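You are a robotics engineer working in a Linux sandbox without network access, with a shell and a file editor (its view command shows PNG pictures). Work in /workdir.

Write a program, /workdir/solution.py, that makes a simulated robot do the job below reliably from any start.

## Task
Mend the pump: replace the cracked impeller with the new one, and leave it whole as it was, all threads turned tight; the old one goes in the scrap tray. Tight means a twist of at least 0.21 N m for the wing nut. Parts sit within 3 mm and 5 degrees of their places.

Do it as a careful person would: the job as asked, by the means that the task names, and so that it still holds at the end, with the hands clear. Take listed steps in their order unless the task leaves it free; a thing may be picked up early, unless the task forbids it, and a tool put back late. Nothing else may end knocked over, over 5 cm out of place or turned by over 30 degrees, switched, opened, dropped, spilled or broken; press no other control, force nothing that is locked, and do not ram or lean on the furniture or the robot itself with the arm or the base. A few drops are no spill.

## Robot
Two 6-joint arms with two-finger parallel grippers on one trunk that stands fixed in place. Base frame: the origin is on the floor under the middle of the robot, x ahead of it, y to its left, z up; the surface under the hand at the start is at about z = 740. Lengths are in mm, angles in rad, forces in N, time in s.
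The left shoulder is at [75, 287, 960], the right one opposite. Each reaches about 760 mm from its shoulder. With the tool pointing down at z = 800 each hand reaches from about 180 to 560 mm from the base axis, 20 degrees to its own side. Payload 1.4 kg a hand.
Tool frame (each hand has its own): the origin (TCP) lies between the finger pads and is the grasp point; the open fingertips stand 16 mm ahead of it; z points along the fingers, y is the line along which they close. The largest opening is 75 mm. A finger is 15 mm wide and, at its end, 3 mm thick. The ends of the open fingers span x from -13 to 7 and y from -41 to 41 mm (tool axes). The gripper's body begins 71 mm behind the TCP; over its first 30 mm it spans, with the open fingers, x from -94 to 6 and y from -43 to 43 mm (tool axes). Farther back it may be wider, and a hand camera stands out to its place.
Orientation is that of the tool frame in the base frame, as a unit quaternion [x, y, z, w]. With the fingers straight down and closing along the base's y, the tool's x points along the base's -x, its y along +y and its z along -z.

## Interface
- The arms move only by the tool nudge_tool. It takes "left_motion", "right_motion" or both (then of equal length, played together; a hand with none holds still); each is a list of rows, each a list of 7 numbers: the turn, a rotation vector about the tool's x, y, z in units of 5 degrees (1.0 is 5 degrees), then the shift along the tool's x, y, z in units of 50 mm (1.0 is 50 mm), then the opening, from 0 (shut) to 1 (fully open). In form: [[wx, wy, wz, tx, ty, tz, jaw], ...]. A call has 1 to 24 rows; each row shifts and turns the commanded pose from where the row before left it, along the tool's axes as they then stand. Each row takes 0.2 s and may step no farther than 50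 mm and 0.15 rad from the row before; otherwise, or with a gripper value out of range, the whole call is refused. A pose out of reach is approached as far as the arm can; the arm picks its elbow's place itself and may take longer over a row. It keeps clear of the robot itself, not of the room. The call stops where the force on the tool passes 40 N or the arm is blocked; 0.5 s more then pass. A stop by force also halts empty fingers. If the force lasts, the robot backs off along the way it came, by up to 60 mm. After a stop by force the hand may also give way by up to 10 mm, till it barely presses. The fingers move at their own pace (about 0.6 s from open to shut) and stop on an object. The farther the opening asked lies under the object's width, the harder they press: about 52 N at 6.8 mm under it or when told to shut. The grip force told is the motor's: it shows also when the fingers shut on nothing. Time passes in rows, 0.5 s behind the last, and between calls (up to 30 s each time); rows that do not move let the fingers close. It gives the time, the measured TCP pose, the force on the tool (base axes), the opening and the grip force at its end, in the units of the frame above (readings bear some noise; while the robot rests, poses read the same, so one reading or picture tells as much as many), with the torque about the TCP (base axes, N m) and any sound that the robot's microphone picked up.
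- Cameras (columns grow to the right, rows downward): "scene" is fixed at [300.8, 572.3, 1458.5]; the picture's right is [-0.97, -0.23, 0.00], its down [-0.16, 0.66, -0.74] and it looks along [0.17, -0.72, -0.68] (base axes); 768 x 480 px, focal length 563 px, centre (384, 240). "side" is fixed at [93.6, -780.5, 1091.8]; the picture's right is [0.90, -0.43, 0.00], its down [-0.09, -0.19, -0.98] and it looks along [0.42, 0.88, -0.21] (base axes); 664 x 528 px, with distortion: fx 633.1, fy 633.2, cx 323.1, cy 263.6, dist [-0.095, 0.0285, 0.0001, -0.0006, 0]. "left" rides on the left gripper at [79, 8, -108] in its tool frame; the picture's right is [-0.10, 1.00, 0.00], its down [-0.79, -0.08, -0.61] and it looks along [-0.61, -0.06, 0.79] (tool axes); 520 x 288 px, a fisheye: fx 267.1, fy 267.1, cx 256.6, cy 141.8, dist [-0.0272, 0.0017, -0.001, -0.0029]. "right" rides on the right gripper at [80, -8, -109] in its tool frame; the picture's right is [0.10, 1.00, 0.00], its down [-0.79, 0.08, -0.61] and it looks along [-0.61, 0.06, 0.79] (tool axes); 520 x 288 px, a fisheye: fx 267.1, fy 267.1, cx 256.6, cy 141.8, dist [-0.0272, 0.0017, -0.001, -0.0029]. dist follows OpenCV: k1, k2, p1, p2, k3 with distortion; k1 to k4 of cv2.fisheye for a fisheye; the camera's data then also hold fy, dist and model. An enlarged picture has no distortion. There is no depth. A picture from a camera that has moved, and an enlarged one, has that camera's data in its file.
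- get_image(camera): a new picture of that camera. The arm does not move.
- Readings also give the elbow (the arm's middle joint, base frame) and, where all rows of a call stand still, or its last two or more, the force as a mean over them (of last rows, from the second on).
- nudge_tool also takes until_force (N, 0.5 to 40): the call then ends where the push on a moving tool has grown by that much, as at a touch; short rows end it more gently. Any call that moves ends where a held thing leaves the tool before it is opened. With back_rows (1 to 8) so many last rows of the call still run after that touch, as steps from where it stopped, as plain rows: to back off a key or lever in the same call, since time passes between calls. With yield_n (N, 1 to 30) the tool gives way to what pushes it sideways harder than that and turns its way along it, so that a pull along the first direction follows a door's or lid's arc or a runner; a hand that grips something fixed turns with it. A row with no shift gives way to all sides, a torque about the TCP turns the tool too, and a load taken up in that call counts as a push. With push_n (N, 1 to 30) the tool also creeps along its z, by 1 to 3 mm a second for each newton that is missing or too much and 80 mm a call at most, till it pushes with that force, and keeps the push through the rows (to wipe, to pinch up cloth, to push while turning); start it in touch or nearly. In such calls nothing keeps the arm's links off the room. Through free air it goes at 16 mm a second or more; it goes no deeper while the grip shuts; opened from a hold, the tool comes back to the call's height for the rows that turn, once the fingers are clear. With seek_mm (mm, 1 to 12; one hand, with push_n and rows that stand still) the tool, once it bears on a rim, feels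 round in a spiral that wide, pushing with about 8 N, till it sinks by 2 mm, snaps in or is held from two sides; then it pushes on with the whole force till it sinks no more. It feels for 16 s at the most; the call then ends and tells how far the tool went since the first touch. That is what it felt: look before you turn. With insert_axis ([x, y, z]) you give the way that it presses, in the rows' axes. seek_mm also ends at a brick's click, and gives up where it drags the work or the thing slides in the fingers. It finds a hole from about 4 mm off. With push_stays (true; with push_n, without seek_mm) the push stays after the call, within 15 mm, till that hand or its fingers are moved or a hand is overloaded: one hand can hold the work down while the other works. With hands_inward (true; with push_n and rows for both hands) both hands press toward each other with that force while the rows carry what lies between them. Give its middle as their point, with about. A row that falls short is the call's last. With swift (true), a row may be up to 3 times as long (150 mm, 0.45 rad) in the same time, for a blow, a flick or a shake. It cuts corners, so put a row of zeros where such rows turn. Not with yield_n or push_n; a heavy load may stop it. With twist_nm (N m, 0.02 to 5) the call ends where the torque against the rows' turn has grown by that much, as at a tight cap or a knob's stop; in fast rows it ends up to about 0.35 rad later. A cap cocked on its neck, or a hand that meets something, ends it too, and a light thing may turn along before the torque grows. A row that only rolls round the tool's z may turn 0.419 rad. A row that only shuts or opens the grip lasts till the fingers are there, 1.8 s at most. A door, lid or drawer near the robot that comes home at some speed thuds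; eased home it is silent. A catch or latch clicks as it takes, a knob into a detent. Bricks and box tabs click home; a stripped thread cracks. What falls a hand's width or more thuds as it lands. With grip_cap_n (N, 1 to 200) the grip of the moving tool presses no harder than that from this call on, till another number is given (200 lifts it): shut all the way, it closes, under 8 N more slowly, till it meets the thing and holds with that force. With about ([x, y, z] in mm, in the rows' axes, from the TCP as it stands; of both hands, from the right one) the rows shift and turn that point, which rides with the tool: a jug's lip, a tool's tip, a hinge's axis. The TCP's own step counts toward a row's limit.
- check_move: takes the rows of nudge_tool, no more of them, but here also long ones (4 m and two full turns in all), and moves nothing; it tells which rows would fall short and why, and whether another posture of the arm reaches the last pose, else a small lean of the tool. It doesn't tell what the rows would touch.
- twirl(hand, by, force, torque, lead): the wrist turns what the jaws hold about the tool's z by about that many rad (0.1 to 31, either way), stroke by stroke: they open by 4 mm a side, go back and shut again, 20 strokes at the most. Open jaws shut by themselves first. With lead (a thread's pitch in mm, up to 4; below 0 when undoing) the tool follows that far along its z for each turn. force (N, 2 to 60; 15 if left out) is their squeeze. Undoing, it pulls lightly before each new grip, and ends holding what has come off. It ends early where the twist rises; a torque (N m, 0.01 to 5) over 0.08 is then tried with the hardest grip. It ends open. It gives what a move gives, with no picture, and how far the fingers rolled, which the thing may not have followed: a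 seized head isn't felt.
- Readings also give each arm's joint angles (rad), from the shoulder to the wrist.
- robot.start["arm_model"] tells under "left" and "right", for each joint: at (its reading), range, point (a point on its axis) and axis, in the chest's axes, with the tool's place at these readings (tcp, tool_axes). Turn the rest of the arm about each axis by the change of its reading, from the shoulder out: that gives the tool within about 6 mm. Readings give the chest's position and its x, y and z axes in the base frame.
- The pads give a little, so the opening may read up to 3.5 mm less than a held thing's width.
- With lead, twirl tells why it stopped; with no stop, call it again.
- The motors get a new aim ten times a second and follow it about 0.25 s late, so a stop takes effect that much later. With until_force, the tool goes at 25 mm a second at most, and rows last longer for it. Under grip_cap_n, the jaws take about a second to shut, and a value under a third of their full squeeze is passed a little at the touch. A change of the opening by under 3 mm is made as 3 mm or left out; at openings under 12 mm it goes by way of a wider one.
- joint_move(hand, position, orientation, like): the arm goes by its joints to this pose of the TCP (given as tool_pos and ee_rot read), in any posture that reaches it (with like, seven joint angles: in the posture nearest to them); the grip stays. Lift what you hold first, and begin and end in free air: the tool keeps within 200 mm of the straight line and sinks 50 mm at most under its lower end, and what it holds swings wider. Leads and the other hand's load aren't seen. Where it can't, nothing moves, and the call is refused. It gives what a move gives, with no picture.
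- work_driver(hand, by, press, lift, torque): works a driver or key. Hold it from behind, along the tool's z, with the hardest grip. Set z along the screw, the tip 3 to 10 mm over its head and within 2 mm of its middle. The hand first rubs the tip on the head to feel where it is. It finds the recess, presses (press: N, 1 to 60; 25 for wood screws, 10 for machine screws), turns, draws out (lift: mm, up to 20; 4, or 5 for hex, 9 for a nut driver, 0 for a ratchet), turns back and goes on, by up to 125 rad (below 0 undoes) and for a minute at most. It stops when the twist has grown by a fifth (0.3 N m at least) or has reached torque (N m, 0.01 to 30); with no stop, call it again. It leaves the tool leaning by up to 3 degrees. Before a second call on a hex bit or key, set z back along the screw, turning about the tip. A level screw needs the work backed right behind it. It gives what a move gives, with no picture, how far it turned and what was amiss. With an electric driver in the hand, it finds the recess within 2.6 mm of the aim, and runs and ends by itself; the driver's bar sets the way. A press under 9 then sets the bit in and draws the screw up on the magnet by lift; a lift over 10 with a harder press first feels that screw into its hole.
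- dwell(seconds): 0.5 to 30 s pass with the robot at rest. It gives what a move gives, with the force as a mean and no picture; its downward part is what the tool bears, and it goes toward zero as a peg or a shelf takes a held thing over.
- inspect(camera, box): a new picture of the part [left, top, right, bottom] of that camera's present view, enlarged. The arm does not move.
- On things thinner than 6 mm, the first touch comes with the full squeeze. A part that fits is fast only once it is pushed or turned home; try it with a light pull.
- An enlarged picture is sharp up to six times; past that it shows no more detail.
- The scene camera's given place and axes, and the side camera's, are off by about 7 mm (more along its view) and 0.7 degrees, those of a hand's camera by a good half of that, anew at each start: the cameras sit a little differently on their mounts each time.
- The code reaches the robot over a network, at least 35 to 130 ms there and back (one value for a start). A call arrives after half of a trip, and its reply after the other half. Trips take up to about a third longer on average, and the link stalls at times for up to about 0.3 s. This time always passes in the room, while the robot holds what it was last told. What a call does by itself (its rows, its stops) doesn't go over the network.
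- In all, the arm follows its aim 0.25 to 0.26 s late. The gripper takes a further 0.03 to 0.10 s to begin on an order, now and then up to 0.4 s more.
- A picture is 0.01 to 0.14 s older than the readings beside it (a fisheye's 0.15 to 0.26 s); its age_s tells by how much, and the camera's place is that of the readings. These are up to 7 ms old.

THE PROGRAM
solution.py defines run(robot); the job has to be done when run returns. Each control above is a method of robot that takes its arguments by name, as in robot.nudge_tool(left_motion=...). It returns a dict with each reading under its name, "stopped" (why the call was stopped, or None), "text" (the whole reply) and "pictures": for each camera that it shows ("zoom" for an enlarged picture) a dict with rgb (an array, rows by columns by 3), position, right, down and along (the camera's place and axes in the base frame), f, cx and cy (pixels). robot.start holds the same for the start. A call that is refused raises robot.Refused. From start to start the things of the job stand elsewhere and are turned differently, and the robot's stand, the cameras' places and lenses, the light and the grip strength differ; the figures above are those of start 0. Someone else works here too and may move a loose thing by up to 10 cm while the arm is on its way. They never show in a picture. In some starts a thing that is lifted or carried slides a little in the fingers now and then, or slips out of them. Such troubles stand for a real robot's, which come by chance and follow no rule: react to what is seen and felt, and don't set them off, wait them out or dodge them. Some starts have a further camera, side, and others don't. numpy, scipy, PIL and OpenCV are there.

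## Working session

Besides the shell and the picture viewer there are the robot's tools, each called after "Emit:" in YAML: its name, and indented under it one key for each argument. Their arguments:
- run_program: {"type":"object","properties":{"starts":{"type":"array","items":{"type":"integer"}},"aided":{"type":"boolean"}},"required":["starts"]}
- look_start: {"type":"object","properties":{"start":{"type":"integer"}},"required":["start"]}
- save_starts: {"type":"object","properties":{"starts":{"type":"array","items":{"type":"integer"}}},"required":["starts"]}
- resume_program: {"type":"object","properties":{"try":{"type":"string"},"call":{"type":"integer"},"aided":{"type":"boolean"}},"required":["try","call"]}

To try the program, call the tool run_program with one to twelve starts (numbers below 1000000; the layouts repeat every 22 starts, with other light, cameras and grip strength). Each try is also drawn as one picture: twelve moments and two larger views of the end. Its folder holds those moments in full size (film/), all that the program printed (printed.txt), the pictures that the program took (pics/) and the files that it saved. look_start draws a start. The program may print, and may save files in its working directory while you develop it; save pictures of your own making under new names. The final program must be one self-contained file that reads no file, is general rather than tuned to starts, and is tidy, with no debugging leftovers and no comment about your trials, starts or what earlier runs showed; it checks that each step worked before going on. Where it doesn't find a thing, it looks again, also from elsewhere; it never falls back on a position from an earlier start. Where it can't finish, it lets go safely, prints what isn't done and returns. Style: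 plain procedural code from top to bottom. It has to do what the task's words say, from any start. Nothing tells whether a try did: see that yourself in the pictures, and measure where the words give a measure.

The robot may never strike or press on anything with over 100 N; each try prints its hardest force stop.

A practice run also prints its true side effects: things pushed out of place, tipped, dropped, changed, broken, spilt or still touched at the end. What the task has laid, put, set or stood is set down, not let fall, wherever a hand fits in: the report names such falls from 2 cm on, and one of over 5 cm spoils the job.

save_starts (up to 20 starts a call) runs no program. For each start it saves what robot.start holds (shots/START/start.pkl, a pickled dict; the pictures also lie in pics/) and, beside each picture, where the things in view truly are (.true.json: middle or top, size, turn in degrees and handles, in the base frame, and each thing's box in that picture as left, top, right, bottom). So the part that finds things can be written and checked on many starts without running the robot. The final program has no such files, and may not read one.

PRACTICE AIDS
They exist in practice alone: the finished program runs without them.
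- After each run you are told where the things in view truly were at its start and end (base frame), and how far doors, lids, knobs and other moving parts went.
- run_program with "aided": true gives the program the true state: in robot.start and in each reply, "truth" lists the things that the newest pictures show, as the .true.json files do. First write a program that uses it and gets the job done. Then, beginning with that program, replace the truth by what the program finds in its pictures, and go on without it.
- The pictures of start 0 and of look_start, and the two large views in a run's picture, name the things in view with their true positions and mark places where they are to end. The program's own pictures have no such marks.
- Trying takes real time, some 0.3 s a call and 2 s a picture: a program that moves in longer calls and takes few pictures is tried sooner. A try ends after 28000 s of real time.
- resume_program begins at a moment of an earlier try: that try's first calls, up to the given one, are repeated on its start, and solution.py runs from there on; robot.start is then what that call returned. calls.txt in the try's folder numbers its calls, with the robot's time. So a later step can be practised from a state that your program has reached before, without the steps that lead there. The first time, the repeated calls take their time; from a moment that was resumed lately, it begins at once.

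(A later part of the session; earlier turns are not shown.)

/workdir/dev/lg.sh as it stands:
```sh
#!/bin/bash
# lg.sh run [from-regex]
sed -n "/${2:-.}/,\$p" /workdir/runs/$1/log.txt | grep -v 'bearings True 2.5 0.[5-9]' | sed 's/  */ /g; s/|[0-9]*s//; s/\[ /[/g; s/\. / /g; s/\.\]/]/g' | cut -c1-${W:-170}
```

```bash
cd /workdir; W=200 dev/lg.sh 035_start105 | grep -E "==|bear [0-9]|nudge|!!" | sed -E "s/array//g; s/ yaw [-0-9.]* / /; s/^#[0-9]* //" | awk '{ if ($1=="bear") printf "%s:%s,%s,%s ", $2, $3, $4, $5; else print "\n" $0 }' | grep -v '^$' | sed 's/\[//g; s/\]//g' | cut -c1-520
```

```text
== trial new 25
0:1.1,-0.2,834 2:1.5,-0.6,831.3 6:1.9,-1.3,828.2 6:2.1,-1.1,827.6 1:2.3,-1.6,829 2:2.3,-1.5,828.9 6:2.3,-1,827.7 10:1.5,-1,827.3 14:0.6,-0.9,823.6 14:0.1,-1.7,823.5 18:0.4,-0.2,821.4 22:-0.3,0.2,813.3 22:-0.1,0.6,810.8 26:-2.6,1.5,808.4 30:-4.1,3.3,802.6 30:-4.2,2.8,802.3 34:-4.4,3.5,801.4 1:1.2,-1.4,812.4 
== entered 1.2 -1.4 812.4 tilt 0.9
== result new 25 True 0.7 -0.4 812.7 tilt 1.3 ('true', ((0., 0., 835), 30.0, 2, 812.0, 858.0))
== trial old 25
0:0.5,-1.5,832.7 2:1.5,-0.7,832 6:2,-0.7,830.8 1:2.3,-0.9,831.8 2:2.4,-0.5,831.3 6:2.1,0.1,829 10:1.2,-1.3,828.1 14:1.5,0.3,823.8 14:1.4,-0.1,823.7 18:1.8,0.9,819.3 18:1.6,0.6,818.8 22:1,1,818 26:-2.2,1.9,812.6 26:-2,2.3,811.1 30:-2.2,3,809.7 
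nudge_tool left 3 t 579.3 456.2, 1.2, 868.2 F 0.2, -0.3, 3.7 T -0.06, -0.1, 0.0 gap 16.9 52.0 'stops so far: 1, the hardest at 40 N', 'stopped in row 3 (left hand): the force on the tool p
34:2.4,-1.4,820.5 
== entered 2.4 -1.4 820.5 tilt 1.3
nudge_tool left 3 t 580.5 456.1, 1.1, 868.3 F -0.6, 0.3, 4.0 T -0.06, 0.0, -0.01 gap 16.9 51.8 'stops so far: 1, the hardest at 40 N'
nudge_tool left 1 t 581.5 455.0, 2.2, 864.7 F -1.3, 0.6, 2.2 T -0.05, -0.01, -0.05 gap 31.9 0.1 'stops so far: 1, the hardest at 40 N'
nudge_tool left 6 t 583.2 450.1, 5.7, 885.1 F -1.2, 1.8, -1.0 T -0.02, -0.02, -0.03 gap 31.9 0.2 'stops so far: 1, the hardest at 40 N'
== result old 25 True 0.5 -0.4 822.2 tilt 1.2 ('true', ((0., 0., 844), 30.0, 3, 820.0, 867.0))
nudge_tool left 6 t 587.3 452.1, 3.8, 918.1 F 4.2, -2.6, 0.8 T -0.01, 0.09, 0.0 gap 31.9 0.1 'stops so far: 1, the hardest at 40 N'
nudge_tool left 3 t 589.3 457.0, 0.8, 925.4 F 0.0, 0.8, 0.2 T 0.04, 0.04, -0.03 gap 31.9 0.1 'stops so far: 1, the hardest at 40 N'
nudge_tool left 6 t 591.8 458.9, 4.6, 898.6 F 0.6, -1.3, -0.8 T 0.01, 0.01, -0.03 gap 31.9 0.0 'stops so far: 1, the hardest at 40 N'
nudge_tool left 5 t 594.1 459.1, 2.9, 882.8 F -2.5, 0.3, -0.3 T -0.05, -0.01, -0.01 gap 31.9 0.1 'stops so far: 1, the hardest at 40 N'
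nudge_tool left 6 t 596.0 457.4, 1.3, 871.5 F -2.6, 2.3, -0.5 T 0.0, -0.05, -0.01 gap 31.9 0.2 'stops so far: 1, the hardest at 40 N'
nudge_tool left 3 t 597.1 457.5, 1.8, 870.8 F 1.3, -1.4, 0.2 T 0.02, 0.03, 0.05 gap 31.9 0.0 'stops so far: 1, the hardest at 40 N'
nudge_tool left 1 {'grip_cap_n': 200} t 598.1 457.4, 1.9, 870.6 F 0.7, -1.0, 1.2 T -0.01, 0.01, 0.02 gap 16.9 51.6 'stops so far: 1, the hardest at 40 N'
nudge_tool left 4 t 599.5 455.6, 2.3, 871.1 F 2.9, -3.0, -5.7 T -0.01, -0.05, 0.01 gap 16.9 51.4 'stops so far: 1, the hardest at 40 N'
nudge_tool left 4 t 600.9 455.7, 2.2, 871.2 F -0.2, 0.9, -9.3 T -0.03, -0.05, -0.02 gap 16.9 51.9 'stops so far: 1, the hardest at 40 N'
nudge_tool left 4 t 602.3 455.9, 2.1, 871.6 F -0.6, 0.5, -12.2 T -0.01, -0.03, -0.01 gap 16.9 52.4 'stops so far: 1, the hardest at 40 N'
nudge_tool left 4 t 603.7 456.1, 2.0, 872.3 F 2.5, -3.0, -12.9 T -0.02, 0.0, 0.02 gap 16.9 51.9 'stops so far: 1, the hardest at 40 N'
nudge_tool left 4 t 605.1 456.0, 1.9, 873.0 F 3.2, -3.1, -16.6 T -0.02, 0.0, 0.01 gap 16.9 52.0 'stops so far: 1, the hardest at 40 N'
nudge_tool left 4 t 606.5 456.0, 3.4, 874.3 F 0.0, 0.8, -22.6 T -0.03, -0.05, 0.0 gap 16.9 51.2 'stops so far: 1, the hardest at 40 N'
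nudge_tool left 4 t 608.0 455.9, 3.1, 875.7 F -1.4, 0.9, -24.7 T -0.08, -0.14, 0.03 gap 16.9 51.8 'stops so far: 1, the hardest at 40 N'
nudge_tool left 4 t 609.4 478.0, -13.6, 960.5 F 0.8, -0.8, -1.7 T 0.04, 0.03, 0.03 gap 16.9 52.1 'stops so far: 1, the hardest at 40 N'
== trial new 25
nudge_tool left 7 t 611.5 454.2, 4.4, 913.9 F 1.2, -0.5, -0.8 T 0.02, 0.04, -0.01 gap 16.9 51.7 'stops so far: 1, the hardest at 40 N'
nudge_tool left 3 t 612.6 453.5, 4.2, 912.4 F -2.1, 2.3, -1.8 T -0.02, 0.0, 0.0 gap 16.9 52.0 'stops so far: 1, the hardest at 40 N'
nudge_tool left 5 {'grip_cap_n': 6} t 614.2 453.6, 4.3, 912.4 F -0.8, 0.3, -0.3 T 0.0, -0.02, 0.02 gap 17.4 6.9 'stops so far: 1, the hardest at 40 N'
nudge_tool left 4 t 616.3 454.3, 3.9, 900.7 F -1.7, 0.7, -1.7 T -0.01, -0.02, -0.02 gap 17.4 7.0 'stops so far: 1, the hardest at 40 N'
nudge_tool left 4 t 617.7 454.1, 3.4, 894.8 F 1.7, -1.7, 0.5 T 0.02, 0.04, 0.02 gap 17.4 7.2 'stops so far: 1, the hardest at 40 N'
nudge_tool left 9 t 620.1 455.3, 3.5, 882.3 F -0.8, -0.3, 0.7 T -0.02, 0.01, -0.01 gap 17.4 6.7 'stops so far: 1, the hardest at 40 N'
0:0.1,0.5,833 
nudge_tool left 9 t 623.2 456.6, 3.0, 881.5 F -3.1, 1.4, 1.4 T 0.03, -0.05, -0.02 gap 17.4 6.6 'stops so far: 1, the hardest at 40 N'
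2:1.8,-0.6,832.4 
nudge_tool left 9 t 625.6 458.0, 2.0, 876.9 F 2.6, -2.6, 6.1 T 0.03, 0.08, 0.02 gap 17.4 7.3 'stops so far: 1, the hardest at 40 N'
6:3.5,-1.6,827.8 
nudge_tool left 3 t 626.8 457.8, 1.7, 876.1 F 1.4, -1.2, 6.5 T 0.05, 0.04, -0.04 gap 17.4 7.2 'stops so far: 1, the hardest at 40 N'
6:3.8,-2.1,827.1 
nudge_tool left 4 t 628.2 459.1, 2.1, 877.1 F 0.0, 0.0, -0.8 T 0.02, 0.0, -0.02 gap 17.4 7.1 'stops so far: 1, the hardest at 40 N'
1:4.8,-1.7,828.1 
nudge_tool left 3 {'grip_cap_n': 200} t 629.4 459.0, 2.2, 876.9 F -0.8, 0.1, -0.1 T 0.01, -0.04, 0.0 gap 16.9 52.3 'stops so far: 1, the hardest at 40 N'
nudge_tool left 3 t 630.7 458.9, 2.1, 876.8 F 2.0, -0.4, 2.9 T 0.03, 0.04, -0.01 gap 16.9 52.6 'stops so far: 1, the hardest at 40 N'
2:4.6,-1.7,827.7 
nudge_tool left 3 t 631.9 457.6, 1.4, 875.9 F -1.6, 1.6, 7.1 T -0.01, 0.0, -0.02 gap 16.9 52.1 'stops so far: 1, the hardest at 40 N'
6:3.2,-2.3,826.8 
nudge_tool left 3 t 633.1 456.7, 1.8, 875.0 F 1.2, -0.1, 11.5 T 0.03, 0.03, 0.01 gap 16.9 51.9 'stops so far: 1, the hardest at 40 N'
10:2.8,-2.2,826.1 
nudge_tool left 3 t 634.3 457.0, 2.4, 873.1 F -2.0, 0.2, 13.1 T -0.02, -0.01, -0.02 gap 16.9 52.0 'stops so far: 1, the hardest at 40 N'
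14:2.8,-1.4,824.1 
nudge_tool left 3 t 635.5 457.0, 3.1, 870.5 F -0.8, 1.1, 15.9 T 0.0, -0.12, -0.03 gap 16.9 52.4 'stops so far: 1, the hardest at 40 N'
18:2.9,-0.6,821.6 
nudge_tool left 3 t 636.7 455.9, 2.3, 869.5 F -2.5, 2.2, 22.2 T -0.03, -0.07, -0.03 gap 16.9 52.3 'stops so far: 1, the hardest at 40 N'
22:1.7,-1.3,820.5 
nudge_tool left 3 t 637.9 454.3, 3.7, 867.2 F -2.6, 1.6, 23.8 T 0.01, -0.11, -0.01 gap 16.9 52.6 'stops so far: 1, the hardest at 40 N'
26:-0.2,0.4,818.2 
nudge_tool left 3 t 639.1 453.8, 4.7, 862.0 F -1.5, 0.9, 29.1 T -0.02, -0.12, 0.04 gap 16.9 52.1 'stops so far: 1, the hardest at 40 N'
30:-1.1,1.8,812.9 
nudge_tool left 3 t 640.3 453.6, 4.4, 861.7 F -3.1, 2.3, 30.7 T 0.01, -0.26, 0.02 gap 16.9 52.1 'stops so far: 1, the hardest at 40 N'
30:-1.3,1.4,812.6 
nudge_tool left 3 t 641.5 453.5, 5.0, 861.0 F -3.4, 1.2, 34.5 T -0.07, -0.28, -0.04 gap 16.9 52.2 'stops so far: 1, the hardest at 40 N'
34:-1.4,2.2,811.9 
nudge_tool left 7 t 643.5 458.2, 1.9, 872.5 F 0.0, -0.1, 0.3 T -0.07, -0.2, 0.0 gap 16.9 52.2 'stops so far: 1, the hardest at 40 N'
1:4,-1.8,823.5 
== entered 4 -1.8 823.5 tilt 1.4
nudge_tool left 3 t 644.7 458.6, 2.4, 872.6 F 1.6, -1.9, 1.7 T 0.03, -0.1, 0.04 gap 16.9 52.4 'stops so far: 1, the hardest at 40 N'
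nudge_tool left 1 t 645.6 458.2, 2.6, 871.1 F -1.0, 0.0, 0.4 T 0.0, -0.01, -0.01 gap 31.9 0.1 'stops so far: 1, the hardest at 40 N'
nudge_tool left 6 t 647.5 459.8, 4.2, 906.1 F 0.8, -1.8, -0.8 T 0.04, 0.01, -0.02 gap 31.9 0.0 'stops so far: 1, the hardest at 40 N'
== result new 25 True 0.8 -0.4 826.3 tilt 1.9 ('true', ((1., -1., 847), 30.0, 5, 822.0, 872.0))
nudge_tool left 6 t 651.3 458.4, 3.7, 933.6 F -2.4, 2.1, -0.7 T 0.01, -0.06, -0.01 gap 31.9 0.2 'stops so far: 1, the hardest at 40 N'
nudge_tool left 3 t 652.5 458.2, 4.5, 933.6 F 2.7, -2.3, 1.4 T -0.01, 0.03, 0.01 gap 31.9 0.1 'stops so far: 1, the hardest at 40 N'
nudge_tool left 7 t 655.1 459.2, -0.7, 900.0 F -4.9, 3.7, -1.4 T -0.06, -0.01, 0.0 gap 31.9 0.0 'stops so far: 1, the hardest at 40 N'
nudge_tool left 5 t 657.4 457.7, 2.3, 884.7 F 1.8, -1.6, 0.9 T 0.05, 0.06, -0.02 gap 31.9 0.1 'stops so far: 1, the hardest at 40 N'
nudge_tool left 5 t 659.0 457.2, 2.7, 871.2 F -0.6, -0.4, 0.2 T -0.02, -0.03, 0.01 gap 31.9 0.1 'stops so far: 1, the hardest at 40 N'
nudge_tool left 3 t 660.2 457.2, 2.1, 871.2 F 1.9, -2.5, -0.1 T 0.03, 0.03, 0.02 gap 31.9 0.0 'stops so far: 1, the hardest at 40 N'
nudge_tool left 3 t 661.3 457.4, 2.1, 871.0 F -3.0, 2.1, -2.0 T -0.01, 0.01, -0.02 gap 31.9 0.1 'stops so far: 1, the hardest at 40 N'
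nudge_tool left 3 t 662.5 457.2, 1.4, 871.5 F -3.0, 3.4, -1.5 T -0.08, -0.02, -0.04 gap 31.9 0.0 'stops so far: 1, the hardest at 40 N'
nudge_tool left 3 t 663.7 457.9, 2.0, 872.0 F -1.8, 0.6, -0.1 T 0.0, -0.02, 0.0 gap 31.9 0.0 'stops so far: 1, the hardest at 40 N'
nudge_tool left 1 {'grip_cap_n': 200} t 664.7 457.6, 1.6, 872.0 F 0.3, 0.1, 0.3 T -0.08, -0.04, 0.01 gap 22.8 52.3 'stops so far: 1, the hardest at 40 N'
nudge_tool left 4 t 666.1 457.6, 1.6, 872.0 F -0.4, 0.4, 0.7 T -0.02, -0.02, -0.02 gap 22.8 51.9 'stops so far: 1, the hardest at 40 N'
!! pinch the fingers did not close on the new impeller
== trouble the fingers did not close on the new impeller
== free hands
nudge_tool left 2 t 667.1 457.6, 1.7, 871.9 F 0.0, 1.1, -0.1 T -0.05, -0.01, 0.03 gap 22.8 52.5 'stops so far: 1, the hardest at 40 N'
nudge_tool left 1 t 668.1 457.6, 1.6, 872.0 F -0.7, 1.3, -0.1 T -0.03, 0.0, 0.02 gap 44.8 0.1 'stops so far: 1, the hardest at 40 N'
nudge_tool left 6 t 669.9 458.8, 1.2, 912.6 F 1.4, -1.4, -0.2 T 0.0, -0.02, 0.03 gap 44.8 0.0 'stops so far: 1, the hardest at 40 N'
nudge_tool left 10 t 672.5 372.5, 65.6, 967.0 F 0.7, -1.1, 0.3 T -0.01, 0.05, -0.02 gap 44.8 0.1 'stops so far: 1, the hardest at 40 N'
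nudge_tool left 3 t 673.7 370.8, 65.7, 967.0 F -3.9, 2.9, -1.7 T -0.02, -0.07, 0.03 gap 74.8 0.1 'stops so far: 1, the hardest at 40 N'
== comb new impeller -2.1 1.8 825  tilt 5.4 ('true', ((1., -1., 847), 30.0, 5, 822.0, 872.0))
nudge_tool left 8 t 695.1 456.6, -1.2, 940.5 F -0.3, 0.2, 0.6 T -0.03, -0.02, -0.07 gap 74.8 0.1 'stops so far: 1, the hardest at 40 N'
nudge_tool left 3 t 696.3 455.3, -0.1, 935.4 F -4.6, 3.5, -1.6 T -0.02, 0.0, 0.01 gap 32.3 0.0 'stops so far: 1, the hardest at 40 N'
nudge_tool left 7 t 699.1 458.8, 2.4, 896.0 F 2.6, -2.2, -0.5 T 0.07, 0.04, 0.03 gap 32.3 0.0 'stops so far: 1, the hardest at 40 N'
nudge_tool left 4 t 701.2 457.3, 2.5, 886.0 F 5.6, -5.2, 1.4 T 0.05, 0.07, -0.01 gap 32.3 0.0 'stops so far: 1, the hardest at 40 N'
nudge_tool left 5 t 703.0 458.8, 0.5, 883.2 F 5.1, -2.8, 0.7 T 0.04, 0.06, 0.01 gap 32.3 0.1 'stops so far: 1, the hardest at 40 N'
nudge_tool left 4 t 704.4 458.3, 1.0, 878.1 F 2.5, -1.7, 0.3 T 0.02, 0.02, -0.03 gap 32.3 0.1 'stops so far: 1, the hardest at 40 N'
nudge_tool left 1 {'grip_cap_n': 200} t 705.4 458.1, 0.9, 876.0 F 2.9, -1.0, 0.6 T -0.03, 0.05, -0.01 gap 16.9 52.5 'stops so far: 1, the hardest at 40 N'
nudge_tool left 4 t 706.8 456.0, 2.7, 876.4 F 6.0, -3.5, -3.7 T -0.01, 0.06, 0.02 gap 16.9 52.1 'stops so far: 1, the hardest at 40 N'
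nudge_tool left 4 t 708.2 455.8, 2.4, 876.6 F 4.9, -3.8, -6.7 T 0.03, 0.02, 0.0 gap 16.9 51.6 'stops so far: 1, the hardest at 40 N'
nudge_tool left 4 t 709.6 456.3, 3.0, 877.1 F 5.3, -4.6, -10.6 T 0.07, 0.02, 0.01 gap 16.9 51.7 'stops so far: 1, the hardest at 40 N'
nudge_tool left 4 t 711.0 456.0, 2.7, 876.9 F -1.1, 1.8, -13.3 T -0.01, -0.04, -0.02 gap 16.9 52.2 'stops so far: 1, the hardest at 40 N'
nudge_tool left 4 t 712.4 456.4, 2.4, 877.5 F 0.1, 0.4, -17.6 T 0.02, 0.02, 0.01 gap 16.9 52.4 'stops so far: 1, the hardest at 40 N'
nudge_tool left 4 t 713.8 456.5, 2.4, 879.1 F 8.5, -6.0, -15.9 T 0.02, 0.05, -0.04 gap 16.9 51.9 'stops so far: 1, the hardest at 40 N'
nudge_tool left 4 t 715.2 470.2, -8.2, 959.1 F 4.2, -3.1, 0.4 T 0.02, 0.04, -0.01 gap 16.9 51.5 'stops so far: 1, the hardest at 40 N'
== trial new 15
nudge_tool left 7 t 717.2 453.8, 2.7, 911.7 F -0.7, 0.6, -1.1 T -0.03, 0.0, -0.02 gap 16.9 51.7 'stops so far: 1, the hardest at 40 N'
nudge_tool left 3 t 718.4 453.6, 3.5, 910.9 F 1.5, -1.4, 0.6 T 0.0, 0.01, -0.01 gap 16.9 51.8 'stops so far: 1, the hardest at 40 N'
nudge_tool left 5 {'grip_cap_n': 6} t 720.0 453.5, 3.5, 910.7 F -0.5, 0.4, -1.6 T -0.01, 0.03, -0.03 gap 17.4 7.4 'stops so far: 1, the hardest at 40 N'
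nudge_tool left 4 t 722.0 454.1, 3.0, 903.2 F -1.1, 0.8, -1.7 T -0.02, -0.01, 0.0 gap 17.4 6.8 'stops so far: 1, the hardest at 40 N'
nudge_tool left 4 t 723.4 454.8, 3.6, 897.6 F -0.7, 0.9, -1.5 T -0.03, -0.01, 0.01 gap 17.4 7.2 'stops so far: 1, the hardest at 40 N'
nudge_tool left 9 t 725.9 455.2, 2.2, 883.1 F 2.0, -1.3, 0.7 T 0.04, 0.04, -0.03 gap 17.4 7.1 'stops so far: 1, the hardest at 40 N'
0:0.5,-0.2,833.6 
nudge_tool left 9 t 728.9 454.9, 3.4, 882.3 F 0.8, -0.7, 2.0 T 0.02, 0.0, 0.0 gap 17.4 7.5 'stops so far: 1, the hardest at 40 N'
2:1.1,0.1,832.5 
nudge_tool left 9 t 731.3 455.2, 2.6, 877.2 F -1.6, 1.7, 2.8 T -0.01, 0.02, -0.04 gap 17.4 7.3 'stops so far: 1, the hardest at 40 N'
6:1.5,-0.7,827.4 
nudge_tool left 3 t 732.5 454.7, 2.3, 876.8 F 0.0, -0.1, 5.8 T 0.02, -0.04, -0.02 gap 17.4 7.1 'stops so far: 1, the hardest at 40 N'
6:1.1,-1,827.1 
nudge_tool left 4 t 733.9 455.6, 2.6, 877.6 F -4.0, 3.0, -1.7 T -0.03, -0.05, -0.03 gap 17.4 6.8 'stops so far: 1, the hardest at 40 N'
1:2,-0.9,827.9 
nudge_tool left 3 {'grip_cap_n': 200} t 735.1 455.9, 2.6, 877.6 F -0.4, -0.5, 1.0 T 0.0, 0.0, 0.01 gap 16.9 52.6 'stops so far: 1, the hardest at 40 N'
nudge_tool left 3 t 736.3 455.6, 1.9, 877.6 F 1.7, -1.3, 1.9 T -0.02, 0.05, -0.05 gap 16.9 52.0 'stops so far: 1, the hardest at 40 N'
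2:2,-1.4,827.8 
nudge_tool left 3 t 737.5 454.9, 2.5, 876.8 F -0.2, 0.5, 5.6 T 0.01, 0.01, -0.02 gap 16.9 51.6 'stops so far: 1, the hardest at 40 N'
6:1.3,-0.9,827.1 
nudge_tool left 3 t 738.7 454.2, 2.3, 875.0 F -1.3, 0.1, 11.0 T 0.02, 0.02, -0.04 gap 16.9 51.6 'stops so far: 1, the hardest at 40 N'
10:0.6,-1,825.3 
nudge_tool left 3 t 739.9 454.5, 3.1, 871.8 F -1.6, 0.9, 13.7 T 0.0, -0.02, -0.01 gap 16.9 51.8 'stops so far: 1, the hardest at 40 N'
14:0.8,-0.3,822.1 
nudge_tool left 3 t 741.1 454.0, 3.6, 871.4 F -1.5, 1.3, 12.9 T -0.04, -0.1, 0.01 gap 16.9 52.4 'stops so far: 1, the hardest at 40 N'
14:0.7,-0.1,821.9 
nudge_tool left 3 t 742.3 453.5, 3.4, 865.5 F -0.6, 0.0, 14.8 T 0.04, -0.05, 0.0 gap 16.9 52.2 'stops so far: 1, the hardest at 40 N'
18:-0.2,0.1,815.9 
nudge_tool left 3 t 743.5 453.7, 3.9, 859.5 F -1.5, 1.1, 14.4 T -0.06, -0.06, 0.0 gap 16.9 51.6 'stops so far: 1, the hardest at 40 N'
18:0,0.6,810 
nudge_tool left 3 t 744.7 454.1, 4.1, 854.0 F -3.0, 1.7, 15.4 T -0.06, -0.07, -0.01 gap 16.9 51.6 'stops so far: 1, the hardest at 40 N'
18:0.4,0.9,804.5 
nudge_tool left 3 t 746.1 453.9, 3.2, 850.3 F 2.2, -1.2, 16.1 T -0.06, 0.01, 0.03 gap 16.9 51.0 'stops so far: 1, the hardest at 40 N'
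18:0.3,0.1,800.8 
nudge_tool left 3 t 747.3 453.8, 3.7, 849.0 F 1.7, -0.8, 16.7 T -0.02, 0.0, 0.01 gap 16.9 52.2 'stops so far: 1, the hardest at 40 N'
18:0.1,0.6,799.5 
nudge_tool left 3 t 748.5 453.7, 4.0, 847.7 F -0.8, 0.7, 18.5 T -0.16, -0.23, 0.0 gap 16.9 51.5 'stops so far: 1, the hardest at 40 N'
22:-0.2,1,798.2 
nudge_tool left 3 t 749.7 452.6, 4.7, 846.3 F -1.6, 2.0, 23.1 T -0.16, -0.2, 0.03 gap 16.9 52.4 'stops so far: 1, the hardest at 40 N'
< truncated lines 147-201 >
...eft 3 t 812.5 454.7, 3.5, 864.8 F 0.4, -0.1, 14.7 T -0.04, -0.04, 0.0 gap 16.9 52.2 'stops so far: 1, the hardest at 40 N'
18:-0.1,-0.3,814.7 
nudge_tool left 3 t 813.7 454.7, 3.8, 859.9 F 0.4, 0.3, 17.1 T 0.0, 0.02, 0.03 gap 16.9 52.4 'stops so far: 1, the hardest at 40 N'
18:0.1,0.1,809.9 
nudge_tool left 3 t 815.0 455.0, 4.1, 852.6 F 2.2, -1.6, 16.4 T -0.07, -0.05, 0.0 gap 16.9 51.8 'stops so far: 1, the hardest at 40 N'
18:0.3,0.6,802.6 
nudge_tool left 3 t 816.2 454.5, 3.4, 850.2 F -0.9, 1.1, 15.7 T -0.03, -0.08, 0.02 gap 16.9 51.9 'stops so far: 1, the hardest at 40 N'
18:-0.2,-0.1,800.2 
nudge_tool left 3 t 817.4 454.4, 3.7, 848.2 F -2.5, 0.1, 18.1 T -0.3, -0.29, -0.01 gap 16.9 51.5 'stops so far: 1, the hardest at 40 N'
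22:-0.6,0.4,798.1 
nudge_tool left 3 t 818.8 452.3, 4.8, 845.9 F 2.0, -1.3, 23.8 T -0.06, -0.14, -0.02 gap 16.9 52.1 'stops so far: 1, the hardest at 40 N'
26:-2.8,1.7,795.8 
nudge_tool left 6 t 820.5 455.8, 3.1, 850.5 F -3.2, 2.0, -2.4 T -0.04, -0.09, 0.03 gap 16.9 52.1 'stops so far: 1, the hardest at 40 N'
1:1.2,-0.6,800.5 
== entered 1.2 -0.6 800.5 tilt 0.3
nudge_tool left 3 t 821.7 456.3, 3.6, 850.6 F -0.6, 0.3, -1.7 T 0.02, -0.04, -0.01 gap 16.9 52.3 'stops so far: 1, the hardest at 40 N'
nudge_tool left 1 t 822.7 456.3, 3.6, 850.6 F -0.4, 0.0, 0.8 T -0.01, -0.04, 0.01 gap 31.9 0.1 'stops so far: 1, the hardest at 40 N'
nudge_tool left 6 t 824.5 456.9, 5.2, 886.6 F -4.5, 3.4, -1.8 T 0.03, -0.05, 0.02 gap 31.9 0.2 'stops so far: 1, the hardest at 40 N'
== result old 15 True 0.3 -0.4 802.5 tilt 0.6 ('true', ((0., 0., 824), 30.0, 1, 802.0, 847.0))
nudge_tool left 7 t 828.7 456.2, 3.5, 907.1 F -1.0, 1.6, -1.1 T -0.02, 0.02, 0.0 gap 31.9 0.1 'stops so far: 1, the hardest at 40 N'
nudge_tool left 3 t 829.9 456.2, 4.0, 906.7 F -0.4, -0.8, -0.4 T 0.08, 0.04, -0.03 gap 31.9 0.0 'stops so far: 1, the hardest at 40 N'
nudge_tool left 6 t 832.3 453.7, 4.0, 879.3 F -0.7, 1.3, -0.5 T 0.02, -0.01, 0.02 gap 31.9 0.1 'stops so far: 1, the hardest at 40 N'
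nudge_tool left 5 t 834.6 454.8, 1.2, 863.4 F -0.2, -0.8, -0.4 T 0.03, 0.0, -0.01 gap 31.9 0.1 'stops so far: 1, the hardest at 40 N'
nudge_tool left 6 t 836.4 453.8, 1.4, 852.0 F 0.1, 0.7, -0.5 T -0.02, -0.03, -0.04 gap 31.9 0.1 'stops so far: 1, the hardest at 40 N'
nudge_tool left 1 {'grip_cap_n': 200} t 837.4 454.3, 2.6, 851.9 F -0.2, 1.0, -0.1 T -0.02, -0.03, 0.01 gap 16.7 51.7 'stops so far: 1, the hardest at 40 N'
nudge_tool left 4 t 838.8 454.3, 2.5, 852.4 F -2.2, 2.7, -7.1 T -0.08, -0.05, -0.03 gap 16.9 51.8 'stops so far: 1, the hardest at 40 N'
nudge_tool left 4 t 840.2 454.5, 2.4, 853.1 F 2.0, -0.5, -8.5 T -0.05, -0.02, -0.02 gap 16.9 51.8 'stops so far: 1, the hardest at 40 N'
nudge_tool left 4 t 841.6 454.8, 2.5, 853.4 F 1.0, -0.2, -11.5 T 0.0, 0.07, 0.01 gap 16.9 52.0 'stops so far: 1, the hardest at 40 N'
nudge_tool left 4 t 843.0 455.1, 2.4, 854.2 F 0.4, 0.1, -16.1 T -0.08, -0.08, 0.0 gap 16.9 52.0 'stops so far: 1, the hardest at 40 N'
nudge_tool left 4 t 844.4 454.6, 2.7, 855.7 F -0.2, 1.1, -20.2 T 0.01, 0.1, 0.01 gap 16.9 51.8 'stops so far: 1, the hardest at 40 N'
nudge_tool left 4 t 845.8 454.9, 2.8, 856.6 F 5.6, -3.6, -21.5 T -0.04, 0.08, 0.01 gap 16.9 52.2 'stops so far: 1, the hardest at 40 N'
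nudge_tool left 4 t 847.2 454.8, 3.0, 857.8 F 5.0, -3.6, -21.9 T 0.0, -0.01, 0.02 gap 16.9 51.7 'stops so far: 1, the hardest at 40 N'
nudge_tool left 4 t 848.6 455.0, 3.1, 862.4 F 4.0, -2.6, -21.8 T -0.04, -0.05, 0.03 gap 16.9 52.4 'stops so far: 1, the hardest at 40 N'
nudge_tool left 4 t 850.0 454.8, 3.2, 867.4 F 6.7, -4.1, -22.6 T -0.02, -0.03, -0.01 gap 16.9 51.9 'stops so far: 1, the hardest at 40 N'
nudge_tool left 4 t 851.5 454.8, 3.3, 871.2 F 1.5, -1.4, -23.6 T -0.03, -0.07, -0.01 gap 16.9 51.5 'stops so far: 1, the hardest at 40 N'
nudge_tool left 4 t 852.9 454.3, 3.6, 876.1 F 4.5, -1.9, -21.8 T -0.01, -0.07, -0.01 gap 16.9 52.0 'stops so far: 1, the hardest at 40 N'
nudge_tool left 4 t 854.3 473.6, -10.8, 947.8 F 2.5, -1.6, -1.6 T 0.01, 0.14, 0.03 gap 16.9 52.0 'stops so far: 1, the hardest at 40 N'
== trial new 25
nudge_tool left 7 t 856.3 452.3, 3.6, 913.0 F -3.2, 3.0, -1.9 T -0.05, -0.01, -0.03 gap 16.9 51.9 'stops so far: 1, the hardest at 40 N'
nudge_tool left 3 t 857.5 452.5, 3.8, 913.1 F -3.1, 4.1, -2.0 T -0.06, -0.04, 0.0 gap 16.9 53.0 'stops so far: 1, the hardest at 40 N'
nudge_tool left 5 {'grip_cap_n': 6} t 859.1 452.6, 3.9, 913.1 F -3.3, 2.3, -1.6 T -0.01, -0.03, -0.02 gap 17.4 7.2 'stops so far: 1, the hardest at 40 N'
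nudge_tool left 4 t 861.2 454.5, 2.9, 904.5 F 1.3, -1.1, 0.2 T 0.05, -0.01, -0.03 gap 17.4 6.8 'stops so far: 1, the hardest at 40 N'
nudge_tool left 4 t 862.6 452.6, 4.5, 893.7 F -2.1, 1.9, -1.4 T 0.0, 0.0, 0.02 gap 17.4 7.2 'stops so far: 1, the hardest at 40 N'
nudge_tool left 9 t 865.0 454.1, 4.1, 883.3 F -0.7, -0.1, -0.2 T -0.04, 0.0, -0.03 gap 17.4 7.3 'stops so far: 1, the hardest at 40 N'
0:0.4,0.3,832.7 
nudge_tool left 9 t 868.1 456.4, 3.9, 881.9 F -2.4, 2.4, -1.0 T 0.0, -0.03, -0.03 gap 17.4 7.0 'stops so far: 1, the hardest at 40 N'
2:3.3,-0.9,831.2 
nudge_tool left 3 t 869.3 455.2, 2.6, 880.0 F 0.4, -0.2, 4.6 T -0.02, 0.02, -0.04 gap 17.4 7.1 'stops so far: 1, the hardest at 40 N'
6:2.3,-2.4,829.4 
nudge_tool left 4 t 870.7 456.1, 2.6, 881.1 F 2.7, -1.7, -1.1 T 0.02, 0.0, -0.02 gap 17.4 7.5 'stops so far: 1, the hardest at 40 N'
1:3,-2.3,830.4 
nudge_tool left 3 {'grip_cap_n': 200} t 871.9 456.3, 2.9, 880.8 F -0.4, 1.1, -0.2 T -0.02, -0.01, 0.0 gap 16.9 51.6 'stops so far: 1, the hardest at 40 N'
nudge_tool left 3 t 873.1 456.0, 2.4, 880.9 F 3.7, -3.2, 2.7 T 0.01, 0.11, -0.07 gap 16.9 51.7 'stops so far: 1, the hardest at 40 N'
2:3,-2.4,830.2 
nudge_tool left 3 t 874.3 455.7, 3.5, 879.2 F 0.1, 0.3, 4.5 T -0.01, 0.06, 0.0 gap 16.9 52.3 'stops so far: 1, the hardest at 40 N'
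6:2.7,-1.4,828.6 
nudge_tool left 3 t 875.5 454.7, 3.5, 877.7 F 0.1, 1.3, 9.4 T -0.01, -0.02, -0.02 gap 16.9 51.8 'stops so far: 1, the hardest at 40 N'
10:1.8,-1.5,827.2 
nudge_tool left 3 t 876.7 454.4, 3.8, 874.4 F -0.4, 0.7, 12.8 T -0.06, -0.05, -0.01 gap 16.9 52.1 'stops so far: 1, the hardest at 40 N'
14:1.5,-1.1,823.9 
nudge_tool left 3 t 877.9 454.8, 4.7, 873.8 F -3.4, 2.3, 11.6 T -0.06, -0.05, -0.02 gap 16.9 52.3 'stops so far: 1, the hardest at 40 N'
14:2,-0.4,823.4 
nudge_tool left 3 t 879.0 454.9, 4.7, 870.8 F -3.5, 1.0, 16.1 T -0.02, -0.01, 0.01 gap 16.9 52.5 'stops so far: 1, the hardest at 40 N'
18:1.9,-0.2,820.3 
nudge_tool left 3 t 880.2 454.9, 4.8, 869.8 F -0.1, -1.1, 18.0 T 0.0, 0.0, 0.03 gap 16.9 51.6 'stops so far: 1, the hardest at 40 N'
18:1.9,-0,819.4 
nudge_tool left 3 t 881.4 454.0, 5.3, 868.6 F -1.6, -0.3, 22.1 T 0.03, -0.02, 0.07 gap 16.9 52.1 'stops so far: 1, the hardest at 40 N'
22:1,0.7,818.1 
nudge_tool left 3 t 882.6 453.7, 5.3, 866.8 F -5.1, 2.8, 23.3 T -0.01, -0.27, 0.03 gap 16.9 52.0 'stops so far: 1, the hardest at 40 N'
26:0.5,0.7,816.3 
nudge_tool left 3 t 883.8 451.5, 6.3, 861.5 F -3.5, 1.7, 27.9 T -0.03, -0.21, -0.01 gap 16.9 51.6 'stops so far: 1, the hardest at 40 N'
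30:-2.3,2.2,810.8 
nudge_tool left 3 t 885.1 451.9, 6.6, 861.2 F -1.8, 0.1, 31.1 T 0.06, -0.14, 0.06 gap 16.9 51.6 'stops so far: 1, the hardest at 40 N'
30:-1.7,2.4,810.6 
nudge_tool left 3 t 886.5 451.2, 6.8, 860.5 F -2.5, 1.9, 34.6 T -0.06, -0.22, 0.0 gap 16.9 52.5 'stops so far: 1, the hardest at 40 N'
34:-2.5,2.8,809.9 
nudge_tool left 7 t 888.5 455.9, 3.6, 871.7 F -4.3, 3.2, -2.2 T -0.09, -0.23, -0.01 gap 16.9 52.4 'stops so far: 1, the hardest at 40 N'
1:2.9,-1.2,821.2 
== entered 2.9 -1.2 821.2 tilt 1.2
nudge_tool left 3 t 889.7 455.9, 3.4, 872.0 F 1.8, -2.1, 1.9 T 0.01, 0.05, -0.02 gap 16.9 52.0 'stops so far: 1, the hardest at 40 N'
nudge_tool left 1 t 890.7 456.1, 3.8, 872.0 F 1.6, -1.1, 0.4 T 0.02, 0.01, 0.0 gap 31.9 0.0 'stops so far: 1, the hardest at 40 N'
nudge_tool left 6 t 892.5 457.3, 4.1, 910.4 F 0.5, -0.7, 0.4 T 0.04, -0.02, 0.01 gap 31.9 0.1 'stops so far: 1, the hardest at 40 N'
== result new 25 True 0.6 -0.4 822.9 tilt 1.3 ('true', ((1., 0., 844), 30.0, 3, 820.0, 868.0))
nudge_tool left 6 t 896.2 456.2, 4.2, 923.8 F 1.3, -1.5, 0.3 T 0.02, -0.01, 0.01 gap 31.9 0.1 'stops so far: 1, the hardest at 40 N'
nudge_tool left 3 t 897.4 456.2, 4.2, 923.9 F 2.1, -1.6, 0.9 T 0.02, 0.05, -0.03 gap 31.9 0.1 'stops so far: 1, the hardest at 40 N'
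nudge_tool left 6 t 899.9 455.4, 4.3, 899.0 F -0.9, 0.2, -1.2 T 0.0, -0.05, 0.04 gap 31.9 0.1 'stops so far: 1, the hardest at 40 N'
nudge_tool left 5 t 902.3 454.7, 3.5, 878.5 F -4.5, 3.9, -1.6 T 0.01, -0.01, -0.02 gap 31.9 0.1 'stops so far: 1, the hardest at 40 N'
nudge_tool left 4 t 903.7 457.0, 1.1, 873.9 F -1.1, 1.5, -0.1 T -0.02, 0.02, -0.01 gap 31.9 0.0 'stops so far: 1, the hardest at 40 N'
nudge_tool left 3 t 904.9 456.6, 0.9, 873.4 F 2.2, -1.7, 0.5 T 0.04, 0.02, 0.03 gap 31.9 0.1 'stops so far: 1, the hardest at 40 N'
nudge_tool left 3 t 906.1 456.6, 3.5, 869.6 F -6.2, 4.3, -1.4 T -0.02, -0.03, 0.02 gap 31.9 0.1 'stops so far: 1, the hardest at 40 N'
nudge_tool left 1 {'grip_cap_n': 200} t 907.1 455.6, 2.1, 870.3 F -1.6, 0.6, -0.2 T 0.0, -0.04, -0.01 gap 16.9 52.6 'stops so far: 1, the hardest at 40 N'
nudge_tool left 4 t 908.5 453.9, 2.9, 870.9 F 4.9, -3.4, -1.3 T -0.01, 0.05, -0.02 gap 16.9 51.9 'stops so far: 1, the hardest at 40 N'
nudge_tool left 4 t 909.9 454.0, 2.7, 871.2 F 4.9, -3.8, -5.7 T -0.06, 0.03, -0.01 gap 16.9 52.4 'stops so far: 1, the hardest at 40 N'
nudge_tool left 4 t 911.3 454.3, 2.7, 871.4 F 0.9, 0.8, -9.5 T -0.03, -0.08, 0.0 gap 16.9 52.3 'stops so far: 1, the hardest at 40 N'
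nudge_tool left 4 t 912.7 454.6, 2.7, 871.9 F 1.7, -1.1, -13.8 T -0.07, -0.1, 0.02 gap 16.9 51.9 'stops so far: 1, the hardest at 40 N'
nudge_tool left 4 t 914.1 454.8, 2.5, 872.3 F -0.1, 1.5, -17.3 T -0.07, -0.12, 0.0 gap 16.9 52.6 'stops so far: 1, the hardest at 40 N'
nudge_tool left 4 t 915.5 454.9, 2.8, 873.1 F -2.9, 1.9, -19.9 T -0.04, -0.1, 0.01 gap 16.9 51.0 'stops so far: 1, the hardest at 40 N'
nudge_tool left 4 t 916.9 455.0, 2.8, 874.0 F 2.0, -0.6, -22.0 T -0.09, -0.1, 0.02 gap 16.9 51.7 'stops so far: 1, the hardest at 40 N'
nudge_tool left 4 t 918.3 477.3, -13.9, 963.0 F 1.2, -0.1, -1.3 T -0.03, 0.06, 0.0 gap 16.9 51.6 'stops so far: 1, the hardest at 40 N'
== trial old 25
nudge_tool left 7 t 920.4 451.9, 4.1, 914.8 F -4.5, 3.2, -2.4 T -0.01, -0.01, -0.01 gap 16.9 52.3 'stops so far: 1, the hardest at 40 N'
nudge_tool left 3 t 921.6 451.2, 3.5, 909.8 F 1.9, -1.5, -1.7 T 0.02, 0.03, 0.0 gap 16.9 52.6 'stops so far: 1, the hardest at 40 N'
nudge_tool left 5 {'grip_cap_n': 6} t 923.2 451.4, 3.7, 909.5 F -0.6, 1.1, -1.4 T -0.01, 0.03, 0.01 gap 17.4 7.6 'stops so far: 1, the hardest at 40 N'
nudge_tool left 4 t 925.2 451.7, 3.2, 901.3 F 1.7, -1.5, -1.0 T 0.01, 0.05, 0.02 gap 17.4 7.2 'stops so far: 1, the hardest at 40 N'
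nudge_tool left 4 t 926.6 453.9, 2.5, 894.1 F 0.8, -1.7, 0.3 T 0.03, -0.01, -0.01 gap 17.4 7.6 'stops so far: 1, the hardest at 40 N'
nudge_tool left 9 t 929.0 455.1, 2.1, 883.4 F 0.3, 0.1, 2.0 T 0.03, 0.0, -0.01 gap 17.4 6.9 'stops so far: 1, the hardest at 40 N'
0:1.5,-1.1,835.5 
nudge_tool left 4 t 931.1 453.6, 4.7, 887.4 F 2.1, -1.2, -0.7 T 0.03, 0.04, -0.03 gap 17.4 6.5 'stops so far: 1, the hardest at 40 N'
nudge_tool left 9 t 933.5 455.1, 4.8, 880.6 F -1.9, 1.8, -2.0 T -0.03, -0.04, 0.04 gap 17.4 6.7 'stops so far: 1, the hardest at 40 N'
0:0.9,0.1,833.2 
nudge_tool left 9 t 936.6 455.4, 4.0, 879.6 F 0.6, -1.0, 3.6 T 0.08, 0.06, 0.02 gap 17.4 7.7 'stops so far: 1, the hardest at 40 N'
2:1.2,-0.2,832.2 
nudge_tool left 9 t 939.0 455.1, 3.1, 875.9 F -1.1, 2.0, 4.5 T 0.0, -0.03, -0.01 gap 17.4 7.0 'stops so far: 1, the hardest at 40 N'
6:1,-1.1,828.5 
nudge_tool left 3 t 940.2 455.6, 3.8, 875.7 F -1.2, 1.6, 6.6 T -0.01, 0.0, -0.01 gap 17.4 7.4 'stops so far: 1, the hardest at 40 N'
6:1.5,-0.4,828.3 
nudge_tool left 4 t 941.5 455.7, 2.9, 877.1 F 2.3, -2.1, 0.8 T 0.02, 0.03, 0.04 gap 17.4 7.1 'stops so far: 1, the hardest at 40 N'
1:1.6,-1.4,829.7 
nudge_tool left 3 {'grip_cap_n': 200} t 942.7 455.2, 2.4, 876.9 F 0.0, 1.1, -1.7 T -0.02, -0.04, 0.01 gap 16.9 52.1 'stops so far: 1, the hardest at 40 N'
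nudge_tool left 3 t 944.0 456.2, 3.8, 876.5 F -3.8, 3.1, 0.1 T -0.01, -0.06, 0.01 gap 16.9 52.1 'stops so far: 1, the hardest at 40 N'
2:2.2,-0.5,829.2 
nudge_tool left 3 t 945.1 455.0, 2.8, 876.0 F 0.6, 1.0, 5.6 T 0.05, 0.03, 0.0 gap 16.9 52.1 'stops so far: 1, the hardest at 40 N'
6:1,-1.4,828.6 
nudge_tool left 3 t 946.3 455.4, 3.8, 874.9 F -0.6, 0.9, 12.1 T 0.0, 0.03, 0.0 gap 16.9 52.5 'stops so far: 1, the hardest at 40 N'
10:1.3,-0.5,827.6 
nudge_tool left 3 t 947.5 455.3, 4.1, 874.4 F -0.9, -0.1, 15.1 T 0.18, 0.07, 0.04 gap 16.9 52.1 'stops so far: 1, the hardest at 40 N'
14:1.1,-0.1,827.1 
nudge_tool left 3 t 948.7 454.6, 4.2, 869.1 F -1.4, 0.4, 18.6 T 0.01, 0.06, 0.04 gap 16.9 51.1 'stops so far: 1, the hardest at 40 N'
18:0.3,0.3,821.7 
nudge_tool left 3 t 949.9 454.3, 4.0, 864.4 F -2.3, -0.1, 16.9 T -0.01, 0.08, -0.01 gap 16.9 51.9 'stops so far: 1, the hardest at 40 N'
18:0.1,0.2,817.1 
nudge_tool left 3 t 951.1 454.0, 3.6, 864.2 F -0.7, 0.6, 17.5 T 0.05, 0.02, 0.01 gap 16.9 52.3 'stops so far: 1, the hardest at 40 N'
18:-0.3,-0.3,816.9 
nudge_tool left 3 t 952.3 453.9, 4.0, 859.4 F -1.9, 0.7, 21.2 T 0.06, -0.04, 0.07 gap 16.9 52.0 'stops so far: 1, the hardest at 40 N'
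22:-0.6,0.3,812 
nudge_tool left 3 t 953.5 454.0, 4.3, 857.7 F -2.1, 1.5, 22.7 T 0.02, -0.03, 0.06 gap 16.9 52.0 'stops so far: 1, the hardest at 40 N'
22:-0.4,0.6,810.4 
nudge_tool left 3 t 954.7 451.9, 5.3, 853.6 F -4.2, 2.7, 25.4 T 0.03, -0.13, 0.07 gap 16.9 52.2 'stops so far: 1, the hardest at 40 N'
26:-2.9,1.9,806.3 
nudge_tool left 3 t 955.9 451.5, 5.7, 851.5 F -3.2, 1.6, 26.3 T 0.04, -0.1, 0.03 gap 16.9 52.2 'stops so far: 1, the hardest at 40 N'
26:-3.4,2.5,804.2 
nudge_tool left 3 t 957.1 450.2, 5.5, 847.3 F -3.8, 3.4, 29.7 T -0.02, -0.31, 0.04 gap 16.9 51.7 'stops so far: 1, the hardest at 40 N'
30:-4.9,2.5,799.9 
nudge_tool left 3 t 958.4 450.5, 6.4, 847.2 F -6.2, 3.7, 28.9 T -0.07, -0.31, 0.06 gap 16.9 52.4 'stops so far: 1, the hardest at 40 N'
30:-4.6,3.3,799.9 
nudge_tool left 3 t 959.5 450.0, 6.2, 845.1 F -4.9, 4.4, 31.7 T -0.19, -0.31, 0.01 gap 16.9 51.7 'stops so far: 1, the hardest at 40 N'
34:-5.1,3.3,797.8 
nudge_tool left 7 t 961.6 455.2, 3.5, 856.0 F 0.0, 0.1, 0.0 T -0.05, -0.02, -0.01 gap 16.9 51.8 'stops so far: 1, the hardest at 40 N'
1:1.1,-0.4,808.9 
== entered 1.1 -0.4 808.9 tilt 0.9
nudge_tool left 3 t 962.8 454.9, 3.1, 856.1 F -0.9, 0.5, -1.0 T -0.05, -0.03, 0.04 gap 16.9 52.0 'stops so far: 1, the hardest at 40 N'
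nudge_tool left 1 t 963.8 456.8, 2.0, 856.8 F 1.5, -1.3, 0.5 T -0.02, 0.02, 0.0 gap 31.9 0.1 'stops so far: 1, the hardest at 40 N'
nudge_tool left 6 t 965.8 458.7, 3.0, 897.0 F -4.0, 3.5, -1.4 T -0.05, -0.09, 0.03 gap 31.9 0.0 'stops so far: 1, the hardest at 40 N'
== result old 25 True -3.5 2.4 814.9 tilt 1.1 ('true', ((1., 0., 831), 30.0, 2, 808.0, 854.0))
```

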